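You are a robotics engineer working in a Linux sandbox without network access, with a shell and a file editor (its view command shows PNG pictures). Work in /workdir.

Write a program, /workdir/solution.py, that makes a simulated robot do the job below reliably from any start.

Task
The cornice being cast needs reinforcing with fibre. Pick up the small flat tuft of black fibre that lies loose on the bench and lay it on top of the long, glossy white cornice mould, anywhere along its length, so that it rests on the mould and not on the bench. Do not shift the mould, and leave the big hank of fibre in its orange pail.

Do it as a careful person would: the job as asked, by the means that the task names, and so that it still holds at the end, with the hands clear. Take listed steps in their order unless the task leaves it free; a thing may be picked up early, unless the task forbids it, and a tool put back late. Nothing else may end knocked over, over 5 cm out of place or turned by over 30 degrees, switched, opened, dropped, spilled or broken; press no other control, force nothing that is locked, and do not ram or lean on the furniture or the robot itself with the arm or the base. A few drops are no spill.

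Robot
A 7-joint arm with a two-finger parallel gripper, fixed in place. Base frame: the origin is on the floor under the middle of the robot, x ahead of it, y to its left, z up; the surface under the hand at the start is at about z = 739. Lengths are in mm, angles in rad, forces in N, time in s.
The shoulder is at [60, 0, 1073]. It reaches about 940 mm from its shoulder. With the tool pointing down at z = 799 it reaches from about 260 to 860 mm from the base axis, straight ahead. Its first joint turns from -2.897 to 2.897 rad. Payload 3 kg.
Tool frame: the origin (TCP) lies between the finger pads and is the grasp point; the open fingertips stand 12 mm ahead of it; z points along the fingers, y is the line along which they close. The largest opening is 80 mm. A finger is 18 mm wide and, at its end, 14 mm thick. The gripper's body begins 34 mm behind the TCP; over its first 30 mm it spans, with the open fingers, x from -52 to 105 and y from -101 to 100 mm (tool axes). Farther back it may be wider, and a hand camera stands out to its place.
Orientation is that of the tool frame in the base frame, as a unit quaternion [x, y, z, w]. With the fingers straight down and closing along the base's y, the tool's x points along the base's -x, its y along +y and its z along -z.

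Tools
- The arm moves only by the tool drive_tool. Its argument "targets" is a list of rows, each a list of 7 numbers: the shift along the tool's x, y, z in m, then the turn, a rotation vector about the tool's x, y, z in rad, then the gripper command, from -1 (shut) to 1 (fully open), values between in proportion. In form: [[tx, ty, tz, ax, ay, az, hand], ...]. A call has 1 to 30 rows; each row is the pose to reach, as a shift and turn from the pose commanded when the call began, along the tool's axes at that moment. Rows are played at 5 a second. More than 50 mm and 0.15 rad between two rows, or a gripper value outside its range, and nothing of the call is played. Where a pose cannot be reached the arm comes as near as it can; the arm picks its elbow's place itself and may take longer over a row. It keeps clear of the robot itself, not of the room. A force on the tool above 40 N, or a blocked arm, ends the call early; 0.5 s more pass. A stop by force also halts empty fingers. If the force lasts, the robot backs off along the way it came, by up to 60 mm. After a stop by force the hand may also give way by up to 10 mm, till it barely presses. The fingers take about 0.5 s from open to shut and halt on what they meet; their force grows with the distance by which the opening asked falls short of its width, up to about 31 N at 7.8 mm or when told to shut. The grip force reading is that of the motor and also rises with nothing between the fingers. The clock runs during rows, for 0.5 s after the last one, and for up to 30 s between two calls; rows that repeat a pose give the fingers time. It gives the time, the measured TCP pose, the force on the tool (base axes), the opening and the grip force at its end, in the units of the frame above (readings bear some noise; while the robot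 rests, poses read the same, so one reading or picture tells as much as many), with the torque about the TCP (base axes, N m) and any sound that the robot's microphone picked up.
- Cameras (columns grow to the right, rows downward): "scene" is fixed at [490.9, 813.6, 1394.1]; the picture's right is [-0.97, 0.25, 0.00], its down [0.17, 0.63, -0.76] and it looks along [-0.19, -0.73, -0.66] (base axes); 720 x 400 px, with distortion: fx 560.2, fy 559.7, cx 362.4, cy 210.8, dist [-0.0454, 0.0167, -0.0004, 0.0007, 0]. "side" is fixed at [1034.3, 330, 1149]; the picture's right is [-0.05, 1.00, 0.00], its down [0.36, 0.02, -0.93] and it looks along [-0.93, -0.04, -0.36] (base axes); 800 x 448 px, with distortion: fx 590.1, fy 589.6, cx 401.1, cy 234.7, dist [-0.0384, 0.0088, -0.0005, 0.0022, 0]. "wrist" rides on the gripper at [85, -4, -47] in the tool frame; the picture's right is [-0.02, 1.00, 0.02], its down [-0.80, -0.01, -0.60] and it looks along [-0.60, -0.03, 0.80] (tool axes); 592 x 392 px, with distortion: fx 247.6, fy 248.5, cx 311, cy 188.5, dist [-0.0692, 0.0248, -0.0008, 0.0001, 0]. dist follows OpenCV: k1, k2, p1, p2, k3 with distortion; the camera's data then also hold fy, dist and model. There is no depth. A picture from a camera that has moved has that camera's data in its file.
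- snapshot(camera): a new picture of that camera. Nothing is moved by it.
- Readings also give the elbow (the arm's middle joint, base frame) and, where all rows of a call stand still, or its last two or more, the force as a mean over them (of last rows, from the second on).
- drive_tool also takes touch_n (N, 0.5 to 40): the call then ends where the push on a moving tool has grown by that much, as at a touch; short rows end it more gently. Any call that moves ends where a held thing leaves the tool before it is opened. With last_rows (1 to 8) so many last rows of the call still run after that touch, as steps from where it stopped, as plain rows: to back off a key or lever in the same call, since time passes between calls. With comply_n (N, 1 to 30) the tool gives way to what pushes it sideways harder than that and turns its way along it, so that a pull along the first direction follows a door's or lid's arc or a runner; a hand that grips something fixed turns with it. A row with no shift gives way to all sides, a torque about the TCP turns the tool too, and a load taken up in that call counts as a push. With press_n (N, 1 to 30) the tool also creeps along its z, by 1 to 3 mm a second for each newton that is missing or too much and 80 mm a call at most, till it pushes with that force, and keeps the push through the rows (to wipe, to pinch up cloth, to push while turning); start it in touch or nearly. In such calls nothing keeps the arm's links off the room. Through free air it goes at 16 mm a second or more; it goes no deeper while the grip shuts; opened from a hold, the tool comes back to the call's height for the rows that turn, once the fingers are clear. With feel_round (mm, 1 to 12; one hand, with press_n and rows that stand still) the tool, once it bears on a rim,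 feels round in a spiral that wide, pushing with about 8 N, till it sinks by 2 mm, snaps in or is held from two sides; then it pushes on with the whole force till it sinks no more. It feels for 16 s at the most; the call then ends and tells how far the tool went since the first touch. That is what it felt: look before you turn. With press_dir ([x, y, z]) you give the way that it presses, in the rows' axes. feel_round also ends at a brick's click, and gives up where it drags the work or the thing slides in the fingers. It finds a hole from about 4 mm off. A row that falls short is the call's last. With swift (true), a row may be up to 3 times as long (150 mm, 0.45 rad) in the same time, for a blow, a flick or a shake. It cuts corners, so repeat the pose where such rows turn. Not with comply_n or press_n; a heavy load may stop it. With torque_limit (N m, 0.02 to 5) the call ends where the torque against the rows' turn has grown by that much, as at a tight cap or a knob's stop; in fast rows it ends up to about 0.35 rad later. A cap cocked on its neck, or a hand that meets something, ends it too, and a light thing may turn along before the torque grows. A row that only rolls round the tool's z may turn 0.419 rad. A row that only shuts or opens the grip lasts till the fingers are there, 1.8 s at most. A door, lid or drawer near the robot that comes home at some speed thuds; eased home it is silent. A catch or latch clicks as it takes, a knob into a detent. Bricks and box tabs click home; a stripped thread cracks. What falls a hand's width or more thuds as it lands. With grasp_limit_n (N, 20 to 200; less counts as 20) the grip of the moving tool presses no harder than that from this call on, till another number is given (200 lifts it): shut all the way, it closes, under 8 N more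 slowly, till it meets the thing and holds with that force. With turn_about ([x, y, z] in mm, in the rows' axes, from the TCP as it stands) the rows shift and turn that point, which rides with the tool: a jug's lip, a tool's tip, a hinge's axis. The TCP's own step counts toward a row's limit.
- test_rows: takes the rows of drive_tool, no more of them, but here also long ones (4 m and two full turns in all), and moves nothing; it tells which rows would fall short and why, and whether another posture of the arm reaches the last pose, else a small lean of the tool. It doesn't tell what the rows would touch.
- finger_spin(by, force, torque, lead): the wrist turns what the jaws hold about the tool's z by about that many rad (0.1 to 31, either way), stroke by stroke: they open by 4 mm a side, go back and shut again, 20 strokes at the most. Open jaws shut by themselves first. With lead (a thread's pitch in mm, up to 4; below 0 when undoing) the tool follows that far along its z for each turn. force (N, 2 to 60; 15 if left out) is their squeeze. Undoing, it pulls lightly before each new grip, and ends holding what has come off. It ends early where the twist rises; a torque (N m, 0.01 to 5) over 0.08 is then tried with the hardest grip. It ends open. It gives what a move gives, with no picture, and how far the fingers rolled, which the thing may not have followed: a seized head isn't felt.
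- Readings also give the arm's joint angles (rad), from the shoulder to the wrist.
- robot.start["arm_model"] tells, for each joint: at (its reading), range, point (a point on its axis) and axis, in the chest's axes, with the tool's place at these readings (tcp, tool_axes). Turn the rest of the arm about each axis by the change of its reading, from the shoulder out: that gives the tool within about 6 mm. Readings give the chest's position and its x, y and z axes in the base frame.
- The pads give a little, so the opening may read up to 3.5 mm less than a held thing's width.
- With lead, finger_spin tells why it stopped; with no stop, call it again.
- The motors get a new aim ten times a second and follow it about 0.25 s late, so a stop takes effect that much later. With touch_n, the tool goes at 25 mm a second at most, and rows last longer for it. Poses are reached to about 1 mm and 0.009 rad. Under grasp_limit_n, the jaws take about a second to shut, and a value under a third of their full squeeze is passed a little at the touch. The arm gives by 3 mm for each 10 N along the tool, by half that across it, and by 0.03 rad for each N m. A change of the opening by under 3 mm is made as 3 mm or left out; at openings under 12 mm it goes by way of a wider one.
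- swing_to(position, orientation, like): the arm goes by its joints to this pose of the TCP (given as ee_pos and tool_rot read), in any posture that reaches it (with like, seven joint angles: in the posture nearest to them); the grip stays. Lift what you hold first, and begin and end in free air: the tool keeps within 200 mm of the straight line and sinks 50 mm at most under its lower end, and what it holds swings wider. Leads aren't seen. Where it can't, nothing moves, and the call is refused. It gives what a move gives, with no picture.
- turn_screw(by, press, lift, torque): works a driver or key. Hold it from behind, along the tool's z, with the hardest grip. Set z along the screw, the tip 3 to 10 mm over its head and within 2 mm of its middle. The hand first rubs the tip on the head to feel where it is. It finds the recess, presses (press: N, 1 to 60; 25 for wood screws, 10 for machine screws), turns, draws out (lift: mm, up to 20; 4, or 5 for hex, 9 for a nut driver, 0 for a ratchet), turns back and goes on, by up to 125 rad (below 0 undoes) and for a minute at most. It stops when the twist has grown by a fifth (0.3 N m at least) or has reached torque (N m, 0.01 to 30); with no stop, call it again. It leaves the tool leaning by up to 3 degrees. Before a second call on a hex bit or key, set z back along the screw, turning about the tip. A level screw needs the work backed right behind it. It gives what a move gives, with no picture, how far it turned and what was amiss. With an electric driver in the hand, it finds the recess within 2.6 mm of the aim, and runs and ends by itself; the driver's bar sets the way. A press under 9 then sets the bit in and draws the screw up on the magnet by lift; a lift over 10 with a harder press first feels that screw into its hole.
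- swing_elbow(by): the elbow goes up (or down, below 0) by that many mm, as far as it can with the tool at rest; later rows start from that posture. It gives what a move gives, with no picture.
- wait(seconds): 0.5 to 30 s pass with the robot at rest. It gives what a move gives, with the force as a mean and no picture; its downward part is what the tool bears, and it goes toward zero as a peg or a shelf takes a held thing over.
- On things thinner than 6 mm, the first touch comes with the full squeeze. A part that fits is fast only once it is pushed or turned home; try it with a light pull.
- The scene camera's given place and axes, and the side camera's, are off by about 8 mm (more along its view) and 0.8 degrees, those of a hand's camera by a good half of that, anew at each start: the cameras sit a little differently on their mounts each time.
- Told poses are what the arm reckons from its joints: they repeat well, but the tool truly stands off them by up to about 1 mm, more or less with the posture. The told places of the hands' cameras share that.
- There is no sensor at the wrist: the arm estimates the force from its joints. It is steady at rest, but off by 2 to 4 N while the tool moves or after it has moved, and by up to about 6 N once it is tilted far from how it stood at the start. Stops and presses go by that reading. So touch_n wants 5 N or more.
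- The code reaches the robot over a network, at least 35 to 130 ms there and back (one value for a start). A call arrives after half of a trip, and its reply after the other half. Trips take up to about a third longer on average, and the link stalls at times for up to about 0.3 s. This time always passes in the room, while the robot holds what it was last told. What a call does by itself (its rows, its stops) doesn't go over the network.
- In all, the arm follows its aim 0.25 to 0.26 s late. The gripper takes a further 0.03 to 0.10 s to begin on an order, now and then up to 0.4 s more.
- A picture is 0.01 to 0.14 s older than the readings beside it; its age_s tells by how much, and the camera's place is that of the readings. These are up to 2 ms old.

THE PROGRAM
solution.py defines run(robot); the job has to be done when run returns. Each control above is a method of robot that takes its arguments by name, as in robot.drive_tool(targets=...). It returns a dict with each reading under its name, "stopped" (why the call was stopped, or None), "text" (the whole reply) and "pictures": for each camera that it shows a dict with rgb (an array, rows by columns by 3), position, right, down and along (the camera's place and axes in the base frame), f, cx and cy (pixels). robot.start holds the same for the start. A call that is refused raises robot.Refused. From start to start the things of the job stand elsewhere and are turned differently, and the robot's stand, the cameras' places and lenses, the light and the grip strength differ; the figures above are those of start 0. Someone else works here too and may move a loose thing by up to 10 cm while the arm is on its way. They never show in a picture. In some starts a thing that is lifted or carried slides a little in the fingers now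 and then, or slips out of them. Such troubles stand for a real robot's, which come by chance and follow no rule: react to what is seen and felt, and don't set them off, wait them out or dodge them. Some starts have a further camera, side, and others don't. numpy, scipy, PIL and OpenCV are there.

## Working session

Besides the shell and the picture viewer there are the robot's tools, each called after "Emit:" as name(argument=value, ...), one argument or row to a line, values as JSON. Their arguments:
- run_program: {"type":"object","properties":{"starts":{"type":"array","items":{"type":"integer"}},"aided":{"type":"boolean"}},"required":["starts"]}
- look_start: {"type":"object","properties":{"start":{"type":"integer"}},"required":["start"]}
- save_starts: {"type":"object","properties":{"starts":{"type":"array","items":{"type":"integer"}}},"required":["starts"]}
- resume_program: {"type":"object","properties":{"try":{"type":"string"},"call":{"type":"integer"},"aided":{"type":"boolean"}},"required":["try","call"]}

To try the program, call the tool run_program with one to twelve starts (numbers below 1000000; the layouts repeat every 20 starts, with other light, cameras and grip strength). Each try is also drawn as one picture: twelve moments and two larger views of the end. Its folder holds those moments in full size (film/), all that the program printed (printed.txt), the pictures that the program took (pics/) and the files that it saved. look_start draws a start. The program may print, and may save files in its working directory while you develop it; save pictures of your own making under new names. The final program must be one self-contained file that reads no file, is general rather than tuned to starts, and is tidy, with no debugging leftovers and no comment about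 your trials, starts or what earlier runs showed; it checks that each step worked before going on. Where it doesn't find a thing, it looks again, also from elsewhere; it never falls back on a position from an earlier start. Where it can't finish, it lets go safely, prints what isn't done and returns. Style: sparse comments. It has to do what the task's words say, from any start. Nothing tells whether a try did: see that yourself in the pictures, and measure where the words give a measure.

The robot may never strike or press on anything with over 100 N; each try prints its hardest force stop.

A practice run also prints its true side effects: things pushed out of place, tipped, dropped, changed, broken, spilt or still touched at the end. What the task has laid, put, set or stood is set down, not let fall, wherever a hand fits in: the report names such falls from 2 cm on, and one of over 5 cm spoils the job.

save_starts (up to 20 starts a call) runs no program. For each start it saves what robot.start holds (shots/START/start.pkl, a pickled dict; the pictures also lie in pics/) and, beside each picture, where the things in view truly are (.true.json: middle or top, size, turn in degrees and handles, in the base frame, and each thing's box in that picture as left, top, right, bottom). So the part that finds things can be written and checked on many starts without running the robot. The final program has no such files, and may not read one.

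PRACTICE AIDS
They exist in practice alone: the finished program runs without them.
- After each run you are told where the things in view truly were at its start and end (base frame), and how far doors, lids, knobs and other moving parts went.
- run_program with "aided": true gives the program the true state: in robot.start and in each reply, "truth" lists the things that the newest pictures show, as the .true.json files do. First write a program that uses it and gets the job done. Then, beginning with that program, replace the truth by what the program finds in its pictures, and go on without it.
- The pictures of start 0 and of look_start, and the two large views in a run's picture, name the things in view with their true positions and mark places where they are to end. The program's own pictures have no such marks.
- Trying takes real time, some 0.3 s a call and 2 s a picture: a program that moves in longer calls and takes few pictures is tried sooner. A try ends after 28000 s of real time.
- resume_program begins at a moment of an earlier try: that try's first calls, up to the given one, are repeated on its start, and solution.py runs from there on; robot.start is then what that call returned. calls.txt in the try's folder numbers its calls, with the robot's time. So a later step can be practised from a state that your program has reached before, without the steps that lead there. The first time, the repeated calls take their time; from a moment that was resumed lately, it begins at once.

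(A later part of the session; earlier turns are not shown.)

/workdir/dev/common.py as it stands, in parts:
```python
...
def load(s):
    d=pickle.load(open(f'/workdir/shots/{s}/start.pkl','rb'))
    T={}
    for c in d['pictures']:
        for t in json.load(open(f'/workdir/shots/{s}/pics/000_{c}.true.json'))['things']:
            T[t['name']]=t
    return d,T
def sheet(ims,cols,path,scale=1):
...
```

```bash
cd /workdir && cat dev/main.py
```

```text
"""Lay the loose tuft of black fibre on top of the white cornice mould."""
from dataclasses import dataclass

import cv2
import numpy as np
from scipy import ndimage
from scipy.spatial.transform import Rotation

TIP = 12.0          # fingertips ahead of the TCP, mm
FULL_GAP = 80.0
CELL = 2.0          # mm per cell of a plan view
TUFT_MIDDLE = 8.0   # height of the tuft's outline over what it lies on
MOULD_RIM = 20.0    # rough height of the mould's long edges over the bench
MOULD_CREST = 32.0  # rough height of its top
CLEARANCE = 16.0    # fingertips over that top while carrying
BACK_OFF = 2.0      # fingertips over a surface after touching it
MAX_ROWS = 30
ATTEMPTS = 8
STILL = (0.0, 0.0, 0.0)


class Setback(Exception):
    """A step did not work."""


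def heading(angle):
    return np.array([np.cos(angle), np.sin(angle)])


def at_height(xy, z):
    xy = np.asarray(xy, float)
    return np.concatenate([xy, np.full(xy.shape[:-1] + (1,), z)], -1)


class View:
    """A picture with its camera; hand is (position, rotation, gap) for the wrist camera."""

    def __init__(self, picture, hand=None):
        self.rgb = np.asarray(picture["rgb"], np.float32)
        self.origin = np.array(picture["position"], float)
        self.axes = np.array([picture[k] for k in ("right", "down", "along")], float)
        self.focal = np.array([picture["f"], picture.get("fy", picture["f"])])
        self.middle = np.array([picture["cx"], picture["cy"]])
        self.dist = np.array(picture.get("dist", np.zeros(5)), float)
        self.hand = hand

    def project(self, points):
        """Pixels of base-frame points, and which of them are in sight."""
        local = (points - self.origin) @ self.axes.T
        depth = np.maximum(local[..., 2], 1.0)
        x, y = local[..., 0] / depth, local[..., 1] / depth
        r2 = x * x + y * y
        k1, k2, p1, p2, k3 = self.dist
        gain = 1 + r2 * (k1 + r2 * (k2 + r2 * k3))
        bent = np.stack([x * gain + 2 * p1 * x * y + p2 * (r2 + 2 * x * x),
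                         y * gain + 2 * p2 * x * y + p1 * (r2 + 2 * y * y)], -1)
        pixels = bent * self.focal + self.middle
        last = np.array(self.rgb.shape[1::-1]) - 1
        seen = (local[..., 2] > 20) & (r2 < 3) & ((pixels >= 0) & (pixels <= last)).all(-1)
        if self.hand is not None:
            seen &= ~self.behind_hand(points)
        return np.clip(pixels, 0, last).astype(np.float32), seen

    def behind_hand(self, points):
        position, rotation, gap = self.hand
        eye = (self.origin - position) @ rotation.as_matrix()
        rays = (points - self.origin) @ rotation.as_matrix()
        # Where each line of sight crosses the plane of the fingers.
        cross = eye + rays * (eye[0] / np.maximum(-rays[..., :1], 1e-3))
        beside = np.abs(cross[..., 1]) > gap / 2 - 9
        return (cross[..., 2] < -20) | (beside & (cross[..., 2] < 28))

    def sample(self, points):
        pixels, seen = self.project(points)
        return cv2.remap(self.rgb, pixels, None, cv2.INTER_LINEAR), seen


def grid(centre, half):
    steps = np.arange(-half, half + 1, CELL)
    return np.stack(np.meshgrid(steps, steps, indexing="ij"), -1) + centre[:2]


def smooth(values, seen, sigma_mm):
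    def blur(image):
        return cv2.GaussianBlur(image.astype(np.float32), (0, 0), sigma_mm / CELL)
    return blur(values * seen) / np.maximum(blur(seen), 1e-3)


def match_height(first, second, centre, low, high):
    """Height of the level surface round centre whose pattern agrees in two views."""
    cells = grid(centre, 110)

    def pattern(view, z):
        rgb, seen = view.sample(at_height(cells, z))
        level = np.log(rgb.mean(-1) + 5)
        return np.tanh((smooth(level, seen, 2) - smooth(level, seen, 10)) / 0.05), seen

    def agreement(z):
        (a, seen_a), (b, seen_b) = pattern(first, z), pattern(second, z)
        both = seen_a & seen_b
        return np.corrcoef(a[both], b[both])[0, 1] if both.mean() > 0.3 else 0.0

    rough = max(np.arange(low, high, 6.0), key=agreement)
    best = max(np.arange(rough - 5, rough + 6), key=agreement)
    return best if agreement(best) > 0.4 else None


@dataclass
class Tuft:
    centre: np.ndarray
    yaw: float
    length: float
    width: float
    cells: np.ndarray
    whole: bool
    oddness: float


def see_tuft(view, surface, centre, half):
    """The dark, tuft-sized patch on a lighter ground that fits best, or None."""
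    cells = grid(centre, half)
    rgb, seen = view.sample(at_height(cells, surface + TUFT_MIDDLE))
    level = smooth(rgb.max(-1), seen, 2.5) * seen
    ground = cv2.morphologyEx(level, cv2.MORPH_CLOSE, np.ones((45, 45), np.uint8))
    shade = level / np.maximum(ground, 1)
    dark = ndimage.binary_opening(seen & (shade < 0.62), iterations=2)
    labels, _ = ndimage.label(dark)
    found = []
    for number, box in enumerate(ndimage.find_objects(labels), 1):
        box = tuple(slice(max(s.start - 12, 0), s.stop + 12) for s in box)
        patch = ndimage.binary_fill_holes(labels[box] == number)
        if not 1200 < patch.sum() * CELL ** 2 < 14000:
            continue
        points = cells[box][patch]
        axes = np.linalg.eigh(np.cov(points.T))[1]
        width, length = np.ptp(points @ axes, axis=0)
        away = ndimage.distance_transform_edt(~patch) * CELL
        ring = (away > 8) & (away < 22) & seen[box]
        if not (55 < length < 220 and 20 < width < 100 and ring.sum() > 100):
            continue
        darkness = np.median(level[box][patch]) / max(np.percentile(level[box][ring], 20), 1)
        filled = len(points) * CELL ** 2 / cv2.contourArea(cv2.convexHull(np.float32(points)))
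        if darkness > 0.65 or filled < 0.7:
            continue
        whole = bool(seen[box][away < 5].all())
        oddness = darkness + abs(np.log(length / 130)) + abs(np.log(width / 55)) + (not whole) / 2
        found.append(Tuft(points.mean(0), np.arctan2(axes[1, 1], axes[0, 1]),
                          length, width, points, whole, oddness))
    return min(found, key=lambda tuft: tuft.oddness, default=None)


@dataclass
class Mould:
    point: np.ndarray
    yaw: float
    width: float

    @property
    def across(self):
        return heading(self.yaw - np.pi / 2)

    def offset(self, xy):
        return (xy - self.point) @ self.across

    def nearest(self, xy):
        return xy - self.offset(xy) * self.across


def see_mould(view, bench, centre, half):
    """The straight band that is whiter than both of its sides, or None."""
    cells = grid(centre, half)
    rgb, seen = view.sample(at_height(cells, bench + MOULD_RIM))
    inner = ndimage.binary_erosion(seen, iterations=4)
    if inner.sum() < 3000:
        return None
    white = np.log(smooth(rgb[..., 2], seen, 2) + 10)
    points, values = cells[inner] - centre[:2], white[inner]
    slopes = np.tanh(np.stack(np.gradient(white), -1)[inner] / 0.1)

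    def lanes(yaw):
        return np.rint((points @ heading(yaw - np.pi / 2) + 1.5 * half) / CELL).astype(int)

    def straightness(yaw):
        return np.square(np.bincount(lanes(yaw), slopes @ heading(yaw - np.pi / 2))).sum()

    yaw = max(np.radians(np.arange(0.75, 180, 1.5)), key=straightness)
    yaw = max(yaw + np.radians(np.arange(-1.4, 1.5, 0.2)), key=straightness)
    lane = lanes(yaw)
    full = np.flatnonzero(np.bincount(lane) * CELL > 120)
    if len(full) < 60:
        return None
    profile = np.full(lane.max() + 1, np.nan)
    profile[full] = ndimage.median(values, lane, full)

    best, band = 0.12, None
    for a in range(full[0] + 8, full[-1]):
        for b in range(a + int(85 / CELL), min(a + int(150 / CELL), full[-1] - 8)):
            rise = profile[a:a + 8].mean() - profile[a - 8:a].mean()
            fall = profile[b - 8:b].mean() - profile[b:b + 8].mean()
            if not (rise > 0.04 and fall > 0.04):
                continue
            dullness = np.nanmax(profile) - profile[a + 6:b - 6].mean()
            score = 2 * np.sqrt(min(rise, 0.5) * min(fall, 0.5)) - dullness
            if score > best:
                best, band = score, (a, b)
    if band is None:
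        return None
    middle = (sum(band) - 1) / 2 * CELL - 1.5 * half
    return Mould(centre[:2] + middle * heading(yaw - np.pi / 2), yaw, (band[1] - band[0]) * CELL)


def pointing_down(yaw, tilt=0.0, roll=0.0):
    """Jaws closing across the heading yaw; tilt raises the camera and keeps the jaws level."""
    return Rotation.from_euler("ZYX", [yaw, np.pi + tilt, roll])


def easy_yaw(yaw):
    """Of the two headings along a line, the one that suits the wrist's range."""
    return (yaw + 0.35) % np.pi - 0.35


class Arm:
    def __init__(self, robot):
        self.robot = robot
        self.reading = robot.start
        self.opening = FULL_GAP
        model = robot.start["arm_model"]
        joints = np.array(model["point"])
        self.shoulder = robot.start["chest position"] + joints[1]
        wrist, tool_z = joints[5] - model["tcp"], np.array(model["axis"][6])
        self.wrist_back = abs(wrist @ tool_z)
        self.wrist_aside = np.linalg.norm(np.cross(wrist, tool_z))

    @property
    def position(self):
        return np.array(self.reading["ee_pos"], float)

    @property
    def rotation(self):
        return Rotation.from_quat(self.reading["tool_rot"])

    @property
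    def gap(self):
        return float(np.clip(self.reading["finger_gap"], 0, FULL_GAP))

    @property
    def holding(self):
        return self.opening == 0 and (self.gap > 1 or self.reading["grip_force"] > 8)

    def view(self, camera="wrist", pictures=None):
        pictures = pictures or self.robot.snapshot(camera=camera)["pictures"]
        hand = (self.position, self.rotation, self.gap)
        return View(pictures[camera], hand if camera == "wrist" else None)

    def posture(self, position, yaw, least_tilt=0.0):
        """The least lean (tilt, roll) that keeps the elbow from folding up fully."""
        def cost(lean):
            shoulder = pointing_down(yaw, *lean).inv().apply(self.shoulder - position)
            span = np.hypot(np.hypot(*shoulder[:2]) - self.wrist_aside,
                            shoulder[2] + self.wrist_back)
            return lean[0] + 5 * abs(lean[1]) + max(210 - span, 0) / 10
        return min(((tilt, roll) for tilt in np.arange(least_tilt, 0.61, 0.05)
                    for roll in np.linspace(-0.25, 0.25, 11)), key=cost)

    def play(self, steps, **options):
        """Run rows given as (shift in the base frame, turn in the tool frame, opening)."""
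        to_tool = self.rotation.inv()
        rows = [np.r_[to_tool.apply(shift) / 1000, turn, 2 * gap / FULL_GAP - 1].tolist()
                for shift, turn, gap in steps]
        self.reading = self.robot.drive_tool(targets=rows, **options)
        return self.reading["stopped"]

    def drive(self, position, rotation, step):
        """Go straight toward a pose, step mm a row, as far as the arm gets."""
        for _ in range(4):
            shift = position - self.position
            turn = (self.rotation.inv() * rotation).as_rotvec()
            count = int(max(np.linalg.norm(shift) / step, np.linalg.norm(turn) / 0.13)) + 1
            parts = np.arange(1, count + 1)[:MAX_ROWS] / count
            stopped = self.play([(part * shift, part * turn, self.opening) for part in parts])
            if stopped or count <= MAX_ROWS:
                return

    def move(self, position, rotation, step=40.0):
        self.drive(position, rotation, step)
        if np.linalg.norm(self.position - position) > 10:
            raise Setback(f"the hand did not arrive ({self.reading['stopped'] or 'out of reach'})")

    def rise(self, by, step=20.0):
        self.drive(self.position + [0, 0, by], self.rotation, step)

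    def feel_down(self, lowest):
        """Creep down to a touch and back off a little; tells whether there was one."""
        depths = 0.5 * np.arange(1, MAX_ROWS)
        depths = np.append(depths, depths[-1] - BACK_OFF)
        steps = [([0, 0, -depth], STILL, self.opening) for depth in depths]
        for _ in range(int((self.position[2] - lowest) / depths[-1]) + 1):
            stopped = self.play(steps, touch_n=6, last_rows=1)
            if stopped and "force" in stopped:
                self.rise(BACK_OFF)
                return True
            if "a touch in row" in self.reading["text"]:
                return True
        return False

    def set_jaws(self, opening, rows=1):
        for _ in range(3):
            gaps = np.linspace(self.gap, opening, rows + 1)[1:]
            stopped = self.play([(STILL, STILL, gap) for gap in (*gaps, opening)], grasp_limit_n=20)
            if not stopped or "force" not in stopped:
                self.opening = opening
                return
            # A fingertip has caught on the ground.
            self.opening = self.gap
            self.rise(BACK_OFF)


class Job:
    def __init__(self, robot):
        self.arm = Arm(robot)
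        self.start_views = {name: self.arm.view(name, robot.start["pictures"])
                            for name in robot.start["pictures"]}
        self.look_height = self.arm.position[2]
        self.bench = None            # height as the wrist camera sees it
        self.lowest_touch = np.inf   # TCP height with the fingertips on the bench
        self.mould = None

    def look_down(self, spot):
        """A wrist picture from above spot, or as near to it as is safe."""
        place = np.array([max(spot[0] + 55, 370), np.clip(spot[1], -450, 500)])
        place *= min(1, 740 / np.linalg.norm(place))
        if self.arm.position[2] < self.look_height - 130:
            self.arm.rise(self.look_height - 120 - self.arm.position[2])
        self.arm.move(at_height(place, self.look_height), pointing_down(0, 0.45))
        return self.arm.view()

    def places_to_look(self, views, surface):
        """Likely spots in these views, best first, then a sweep of the work area."""
        hints = [see_tuft(view, surface, np.array([500.0, 0.0]), 520) for view in views]
        hints = [hint for hint in hints if hint and 150 < hint.centre[0] < 850]
        hints = sorted(hints, key=lambda hint: hint.oddness - sum(
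            np.linalg.norm(hint.centre - other.centre) < 130 for other in hints))
        sweep = [np.array([x, y], float) for x in (360, 600) for y in (0, 330, -330)]
        return [hint.centre for hint in hints] + sweep

    def survey(self):
        """Find the tuft, and the bench's height round it from two wrist pictures."""
        spots = self.places_to_look(self.start_views.values(), self.look_height - 265)
        for _ in range(14):
            if not spots:
                break
            spot = spots.pop(0)
            first, second = (self.look_down(spot + [0, side]) for side in (-60, 60))
            z = match_height(first, second, spot, self.look_height - 480, self.look_height - 90)
            tuft = z and see_tuft(second, z, spot, 300)
            if not tuft or tuft.oddness > 1.5:
                continue
            if np.linalg.norm(tuft.centre - spot) < 110:
                self.bench, self.look_height = z, z + 250
                return tuft
            spots.insert(0, tuft.centre)
        raise Setback("the tuft was not found")

    def find_tuft(self, near):
        if self.bench is None:
            return self.survey()

        def spots():
            yield near
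            fixed = [self.arm.view(name) for name in self.start_views if name != "wrist"]
            yield from self.places_to_look(fixed, self.bench)

        for spot in spots():
            tuft = see_tuft(self.look_down(spot), self.bench, spot, 280)
            if tuft and tuft.oddness < 1.5:
                return tuft
        raise Setback("the tuft was not found")

    def find_mould(self, near):
        """Spot the mould from near the tuft, then measure it from straight above."""
        def guesses():
            yield self.mould or see_mould(self.arm.view(), self.bench, near, 380)
            for shift in ((150, 0), (150, 200), (150, -200), (300, 0), (-100, 0)):
                yield see_mould(self.look_down(near + shift), self.bench, near + shift, 300)

        for guess in filter(None, guesses()):
            spot = guess.nearest(near)
            mould = see_mould(self.look_down(spot), self.bench, spot, 240)
            if mould and abs(mould.offset(spot)) < 40:
                return mould
        raise Setback("the mould was not found")

    def from_mould(self, xy):
        """Distance from the mould's nearer edge; negative on top of it."""
        return abs(self.mould.offset(xy)) - self.mould.width / 2

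    def surface_under(self, xy):
        return self.bench + np.interp(self.from_mould(xy), [-35, 0, 25], [MOULD_CREST, MOULD_RIM, 0])

    def hover_over(self, tuft):
        """Look from close above till the tuft is seen where it was expected."""
        for _ in range(4):
            surface, yaw = self.surface_under(tuft.centre), easy_yaw(tuft.yaw)
            above = at_height(tuft.centre, surface + 120)
            self.arm.drive(above, pointing_down(yaw, *self.arm.posture(above, yaw, 0.35)), 40.0)
            expected, tuft = tuft, see_tuft(self.arm.view(), surface, tuft.centre, 200)
            if tuft is None:
                break
            if tuft.whole and np.linalg.norm(tuft.centre - expected.centre) < 25:
                return tuft
        raise Setback("the tuft is no longer where it was seen")

    def pick(self, tuft):
        """Pinch the tuft across its middle; gives the yaw and tilt of the grip."""
        arm = self.arm
        tuft = self.hover_over(tuft)
        surface, yaw = self.surface_under(tuft.centre), easy_yaw(tuft.yaw)
        jaw_line = heading(yaw + np.pi / 2)
        room = self.from_mould(tuft.centre)
        outward = np.sign(self.mould.offset(tuft.centre)) * self.mould.across
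        # Beside the mould, stand off so that the nearer finger gets down past its edge.
        stand_off = np.interp(room, [10, 25, 50, 65], [0, 10, 10, 0])
        spot = tuft.centre + stand_off * (outward @ jaw_line) * jaw_line
        lean = arm.posture(at_height(spot, surface + TIP + 30), yaw)
        highest = self.bench + (MOULD_CREST if room < 70 else 0)
        arm.move(at_height(spot, highest + TIP + 35 + 50 * abs(lean[1])), pointing_down(yaw, *lean))

        below = see_tuft(arm.view(), surface, tuft.centre, 130)
        print("DBG low", below and np.round([(below.centre - tuft.centre) @ heading(yaw), (below.centre - tuft.centre) @ jaw_line]), end=" ")
        if below is None or np.linalg.norm(below.centre - tuft.centre) > 25 \
                or abs((below.centre - tuft.centre) @ jaw_line) > 12:
            raise Setback("the tuft is not between the fingers")

        # On uneven ground one finger lands first: narrow the jaws and sink by stages.
        uneven = -35 < room < 70 or abs(lean[1]) > 0.01
        for opening in (FULL_GAP, 66, 54, 42, 30) if uneven else (FULL_GAP,):
            if opening != arm.opening:
                arm.set_jaws(opening)
            if not arm.feel_down(self.bench - 25):
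                raise Setback("nothing was felt under the tuft")
            self.lowest_touch = min(self.lowest_touch, arm.position[2])
        arm.set_jaws(0)
        self.check_hold("the jaws shut on nothing")
        return yaw, lean[0]

    def check_hold(self, complaint="the tuft slipped out"):
        if not self.arm.holding:
            raise Setback(complaint)

    def lay(self, yaw, tilt):
        """Carry the tuft low to the mould's middle line and set it down lengthwise."""
        arm = self.arm
        height = max(self.lowest_touch + MOULD_CREST, arm.position[2]) + CLEARANCE
        arm.move(at_height(arm.position[:2], height), pointing_down(yaw, tilt), 12.0)
        self.check_hold()
        spot = self.mould.nearest(arm.position[:2])
        arm.move(at_height(spot, height), pointing_down(easy_yaw(self.mould.yaw), tilt), 18.0)
        self.check_hold()
        touched = arm.feel_down(min(self.lowest_touch, self.bench + TIP))
        self.check_hold()
        if not touched:
            self.mould = None
            raise Setback("the mould was not felt under the tuft")
        self.let_go()
        return spot

    def let_go(self):
        self.arm.set_jaws(FULL_GAP, rows=6)

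    def check_laid(self, spot):
        view = self.look_down(spot)
        mould = see_mould(view, self.bench, spot, 240) or self.mould
        tuft = see_tuft(view, self.bench + MOULD_CREST, spot, 200)
        if tuft is None:
            raise Setback("the tuft is not seen on the mould")
        print("DBG laid", np.round([mould.offset(tuft.centre), np.abs(mould.offset(tuft.cells)).max(), mould.width]))
        if abs(mould.offset(tuft.centre)) > 0.15 * mould.width \
                or np.abs(mould.offset(tuft.cells)).max() > mould.width / 2:
            raise Setback("the tuft does not lie well on top of the mould")

    def empty_hand(self):
        """Set down whatever is held, open the jaws and lift them clear."""
        if self.arm.holding:
            self.arm.feel_down(self.bench - 25)
            self.let_go()
        if self.bench is not None and self.arm.position[2] < self.bench + 100:
            self.arm.rise(self.bench + 110 - self.arm.position[2])
        if self.arm.opening != FULL_GAP:
            self.arm.set_jaws(FULL_GAP)

    def attempt(self):
        tuft = self.find_tuft(self.arm.position[:2])
        self.mould = self.find_mould(tuft.centre)
        print("DBG seen", round(self.bench), tuft.centre.round(), round(np.degrees(tuft.yaw)), round(tuft.oddness, 2), end=" ")
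        lean = self.pick(tuft)
        print("DBG held", self.arm.position, np.round(lean, 2), self.arm.reading["finger_gap"], self.arm.reading["grip_force"], end=" ")
        self.check_laid(self.lay(*lean))


def run(robot):
    job = Job(robot)
    for _ in range(ATTEMPTS):
        try:
            job.attempt()
        except (Setback, robot.Refused) as trouble:
            print(f"Setback: {trouble}.")
            job.empty_hand()
        else:
            print("Done: the tuft lies on top of the mould.")
            return
    print("Not done: the tuft could not be laid on the mould.")
```

```bash
cd /workdir && cat dev/logwrap.py dev/stage.py dev/f.sh dev/common.py; echo ------; cat solution.py | tail -80; ls; ls runs | tail -30
```

```text
_run = run
class _Spy:
    def __init__(s, robot):
        s._r = robot; s.start = robot.start; s.Refused = robot.Refused; s.f = open('spy.txt', 'w')
    def snapshot(s, **k):
        print('snap', k, file=s.f, flush=True)
        return s._r.snapshot(**k)
    def __getattr__(s, n): return getattr(s._r, n)
    def drive_tool(s, targets, **k):
        r = s._r.drive_tool(targets=targets, **k)
        std = ('time','ee_pos','tool_rot','contact_force','ft_torque','finger_gap','grip_force','joint','elbow','chest')
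        extra = [l[:170] for l in r['text'].split('\n') if not l.startswith(std)]
        print(r['time'], len(targets), np.round(np.array(targets[-1])*[1000,1000,1000,1,1,1,1],1).tolist(), k, '->', r['ee_pos'], 'F', r['contact_force'], 'g', r['finger_gap'], r['grip_force'], 'el', np.round(r['elbow']).tolist(), '|', str(r['stopped'])[:60], '|', extra, file=s.f, flush=True)
        s.last = r
        return r
def run(robot):
    spy = _Spy(robot)
    if 'prelude' in globals(): prelude(spy)
    _run(spy)

def run(robot):
    spy = _Spy(robot)
    first = robot.start
    T = {t['name'][:4]: t for t in first['truth']}
    m = T['fron']; M = Mould(np.array(m['centre'][:2]), np.radians(m['yaw']+180), m['size'][1]); zb = m['foot_top_z'][0]
    c0 = np.array(T['tuft']['centre'][:2]); edge = M.nearest(c0) - M.across*M.width/2
    def truth():
        t = [t for t in robot.snapshot(camera='wrist')['truth'] if t['name'][:4]=='tuft']
        if not t: return 'unseen'
        t = t[0]
        return f"{t['centre'][:2]} off {M.offset(np.array(t['centre'][:2])):.0f} h {t['centre'][2]-zb:.0f} top {t['top_z']-zb:.0f}"
    S = dict(wall=(edge-28*M.across,0,0), skew=(edge-45*M.across,-.42,0), rim=(edge,-.1,1), slope=(edge+12*M.across,-.1,1), lean=(edge-10*M.across,-.15,1),
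             far=(edge+(M.width+5)*M.across,0,1), near=(c0-[100,0],-.42,0), near2=(c0-[70,70],-.42,0), perp=(edge-75*M.across,-1.5,0), ramp=(edge-15*M.across,-.9,1))
    for name in CASES:
        xy, dy, drop = S[name]
        print('\n## stage', name, file=spy.f)
        import io, contextlib
        with contextlib.redirect_stdout(io.StringIO()):
            job = Job(spy); arm = job.arm
            tuft = job.find_tuft(c0); job.mould = M
            yaw, tilt = job.pick(tuft)
            arm.move(at_height(arm.position[:2], zb+64), pointing_down(yaw, tilt))
            lean = arm.posture(at_height(xy, zb+45), M.yaw+dy)
            arm.drive(at_height(xy, zb+64), pointing_down(M.yaw+dy, *lean), 20)
            if not drop: arm.drive(at_height(xy, zb+28), arm.rotation, 8)
            arm.set_jaws(24, 3); arm.rise(80, 8); arm.set_jaws(80)
            arm.move(np.array([430, c0[1], zb+260]), pointing_down(0,.3))
        print('##', name, 'staged', truth())
        print('## run', name, file=spy.f)
        spy.start = {**first, **spy.last, 'pictures': {'scene': first['pictures']['scene']}}
        _run(spy)
        print('   ->', truth())
        spy.start = {**first, **spy.last, 'pictures': robot.snapshot(camera='wrist')['pictures']}
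sed -E "s/ el \[[^]]*\]//; s/'stops so far[^']*',? ?//; s/\{'touch_n[^}]*\}/T/; s/\{'grasp[^}]*\}/G/; s/'mean force[^']*',? ?//; s/; it went on from row 30//; s/\| None \|//; s/-?0\.0, -?0\.0, -?0\.0, //g" | cut -c1-190
import pickle,json,numpy as np,cv2
def load(s):
    d=pickle.load(open(f'/workdir/shots/{s}/start.pkl','rb'))
    T={}
    for c in d['pictures']:
        for t in json.load(open(f'/workdir/shots/{s}/pics/000_{c}.true.json'))['things']:
            T[t['name']]=t
    return d,T
def sheet(ims,cols,path,scale=1):
    h=max(i.shape[0] for i in ims);w=max(i.shape[1] for i in ims)
    rows=(len(ims)+cols-1)//cols
    S=np.zeros((rows*h,cols*w,3),np.uint8)
    for k,i in enumerate(ims):
        if i.ndim==2:i=np.dstack([i]*3)
        S[k//cols*h:k//cols*h+i.shape[0],k%cols*w:k%cols*w+i.shape[1]]=i
    if scale!=1:S=cv2.resize(S,None,fx=scale,fy=scale,interpolation=cv2.INTER_AREA)
    cv2.imwrite(path,S[...,::-1])
------
        tuft = see_tuft(view, self.bench + MOULD_CREST, spot, 200)
        if tuft is None:
            raise Setback("the tuft is not seen on the mould")
        print("DBG laid", np.round([mould.offset(tuft.centre), np.abs(mould.offset(tuft.cells)).max(), mould.width]))
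        if abs(mould.offset(tuft.centre)) > 0.15 * mould.width \
                or np.abs(mould.offset(tuft.cells)).max() > mould.width / 2:
            raise Setback("the tuft does not lie well on top of the mould")

    def empty_hand(self):
        """Set down whatever is held, open the jaws and lift them clear."""
        if self.arm.holding:
            self.arm.feel_down(self.bench - 25)
            self.let_go()
        if self.bench is not None and self.arm.position[2] < self.bench + 100:
            self.arm.rise(self.bench + 110 - self.arm.position[2])
        if self.arm.opening != FULL_GAP:
            self.arm.set_jaws(FULL_GAP)

    def attempt(self):
        tuft = self.find_tuft(self.arm.position[:2])
        self.mould = self.find_mould(tuft.centre)
        print("DBG seen", round(self.bench), tuft.centre.round(), round(np.degrees(tuft.yaw)), round(tuft.oddness, 2), end=" ")
        lean = self.pick(tuft)
        print("DBG held", self.arm.position, np.round(lean, 2), self.arm.reading["finger_gap"], self.arm.reading["grip_force"], end=" ")
        self.check_laid(self.lay(*lean))


def run(robot):
    job = Job(robot)
    for _ in range(ATTEMPTS):
        try:
            job.attempt()
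        except (Setback, robot.Refused) as trouble:
            print(f"Setback: {trouble}.")
            job.empty_hand()
        else:
            print("Done: the tuft lies on top of the mould.")
            return
    print("Not done: the tuft could not be laid on the mould.")


_run = run
class _Spy:
    def __init__(s, robot):
        s._r = robot; s.start = robot.start; s.Refused = robot.Refused; s.f = open('spy.txt', 'w')
    def snapshot(s, **k):
        print('snap', k, file=s.f, flush=True)
        return s._r.snapshot(**k)
    def __getattr__(s, n): return getattr(s._r, n)
    def drive_tool(s, targets, **k):
        r = s._r.drive_tool(targets=targets, **k)
        std = ('time','ee_pos','tool_rot','contact_force','ft_torque','finger_gap','grip_force','joint','elbow','chest')
        extra = [l[:170] for l in r['text'].split('\n') if not l.startswith(std)]
        print(r['time'], len(targets), np.round(np.array(targets[-1])*[1000,1000,1000,1,1,1,1],1).tolist(), k, '->', r['ee_pos'], 'F', r['contact_force'], 'g', r['finger_gap'], r['grip_force'], 'el', np.round(r['elbow']).tolist(), '|', str(r['stopped'])[:60], '|', extra, file=s.f, flush=True)
        s.last = r
        return r
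def run(robot):
    spy = _Spy(robot)
    if 'prelude' in globals(): prelude(spy)
    _run(spy)
def _run(robot):
    arm = Arm(robot)
    T = {t['name'][:4]: t for t in robot.start['truth']}
    m = T['fron']; M = Mould(np.array(m['centre'][:2]), np.radians(m['yaw']+180), m['size'][1]); zb, zt = m['foot_top_z']
    c0 = np.array(T['tuft']['centre'][:2])
    r0 = np.linalg.norm(c0-[60,0]); a0 = np.arctan2(c0[1], c0[0]-60)+.45
    near = np.array([60,0])+r0*heading(a0); far = M.nearest(c0+[0,330])-M.across*130; top = M.nearest(c0)
    R = pointing_down(1.4)
    rng = np.random.default_rng(0)
    for name, xy, z, gap in (('near',near,zb,70),('near',near,zb,0),('far',far,zb,0),('top',top,zt,5)):
        arm.drive(at_height(arm.position[:2], zb+90), arm.rotation, 30) if arm.position[2]<zb+90 else 0
        arm.move(at_height(xy, zb+90), R); arm.set_jaws(gap); arm.move(at_height(xy, z+25), R, 20)
        out = []
        for i in range(20):
            arm.move(at_height(xy+rng.uniform(-2,2,2), z+17.+rng.uniform(0,2)), R)
            d = np.r_[.5*np.arange(1,24), 9.5]
            s = str(arm.play([([0,0,-k],STILL,arm.opening) for k in d], touch_n=6, last_rows=1))
            out.append(s.split('limit at ')[1].split()[0] if 'limit' in s else '.' if 'touch in' in arm.reading['text'] else '?')
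        print(name, gap, *out)
    arm.rise(80)
dev
pics
runs
shots
solution.py
start0
010_start140
010_start141
010_start30
010_start31
010_start32
010_start33
010_start34
010_start35
010_start36
010_start37
010_start38
010_start39
011_start230
011_start231
011_start232
011_start233
011_start234
011_start235
011_start236
011_start237
011_start238
011_start239
012_start26
012_start38
013_start141
013_start32
013_start33
013_start34
013_start38
013_start39
```

```bash
cd /workdir && cat > dev/v.py <<'E'
import sys; sys.path.insert(0,'dev')
from common import *
ims=[]
for s in range(20):
    d,T=load(s)
    ims.append(np.asarray(d['pictures']['scene']['rgb']).astype(np.uint8))
    if s in (0,13,18,19):
        print(s)
        for k,t in T.items(): print('  ',k,{a:b for a,b in t.items() if a not in('name','box')})
sheet(ims[:20],4,'dev/all_scene.png',0.62)
E
python3 dev/v.py
```

```text
0
   tuft of black fibre {'centre': [369.0, 176.0, 746.0], 'corners': [[399.0, 220.0, 744.0], [373.0, 229.0, 744.0], [343.0, 115.0, 744.0], [352.0, 112.0, 744.0]], 'top_z': 754.0}
   front cornice mould {'centre': [534.0, 367.0, 754.0], 'size': [2247.0, 108.0, 29.0], 'yaw': -87.0, 'tilt': 0, 'foot_top_z': [739.0, 769.0]}
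13
   tuft of black fibre {'centre': [362.0, 22.0, 829.0], 'corners': [[397.0, 70.0, 827.0], [369.0, 82.0, 827.0], [330.0, -45.0, 827.0], [339.0, -49.0, 828.0]], 'top_z': 839.0}
   front cornice mould {'centre': [557.0, 230.0, 838.0], 'size': [2534.0, 122.0, 33.0], 'yaw': -90.0, 'tilt': 0, 'foot_top_z': [822.0, 855.0]}
18
   tuft of black fibre {'centre': [356.0, 26.0, 844.0], 'corners': [[391.0, 75.0, 843.0], [362.0, 86.0, 843.0], [324.0, -43.0, 843.0], [334.0, -47.0, 843.0]], 'top_z': 854.0}
   front cornice mould {'centre': [551.0, 239.0, 854.0], 'size': [2570.0, 123.0, 34.0], 'yaw': -89.0, 'tilt': 0, 'foot_top_z': [837.0, 871.0]}
19
   tuft of black fibre {'centre': [356.0, 98.0, 835.0], 'corners': [[397.0, 141.0, 833.0], [370.0, 156.0, 833.0], [316.0, 35.0, 833.0], [325.0, 31.0, 833.0]], 'top_z': 844.0}
   front cornice mould {'centre': [573.0, 280.0, 844.0], 'size': [2517.0, 121.0, 33.0], 'yaw': -97.0, 'tilt': 0, 'foot_top_z': [828.0, 861.0]}
```

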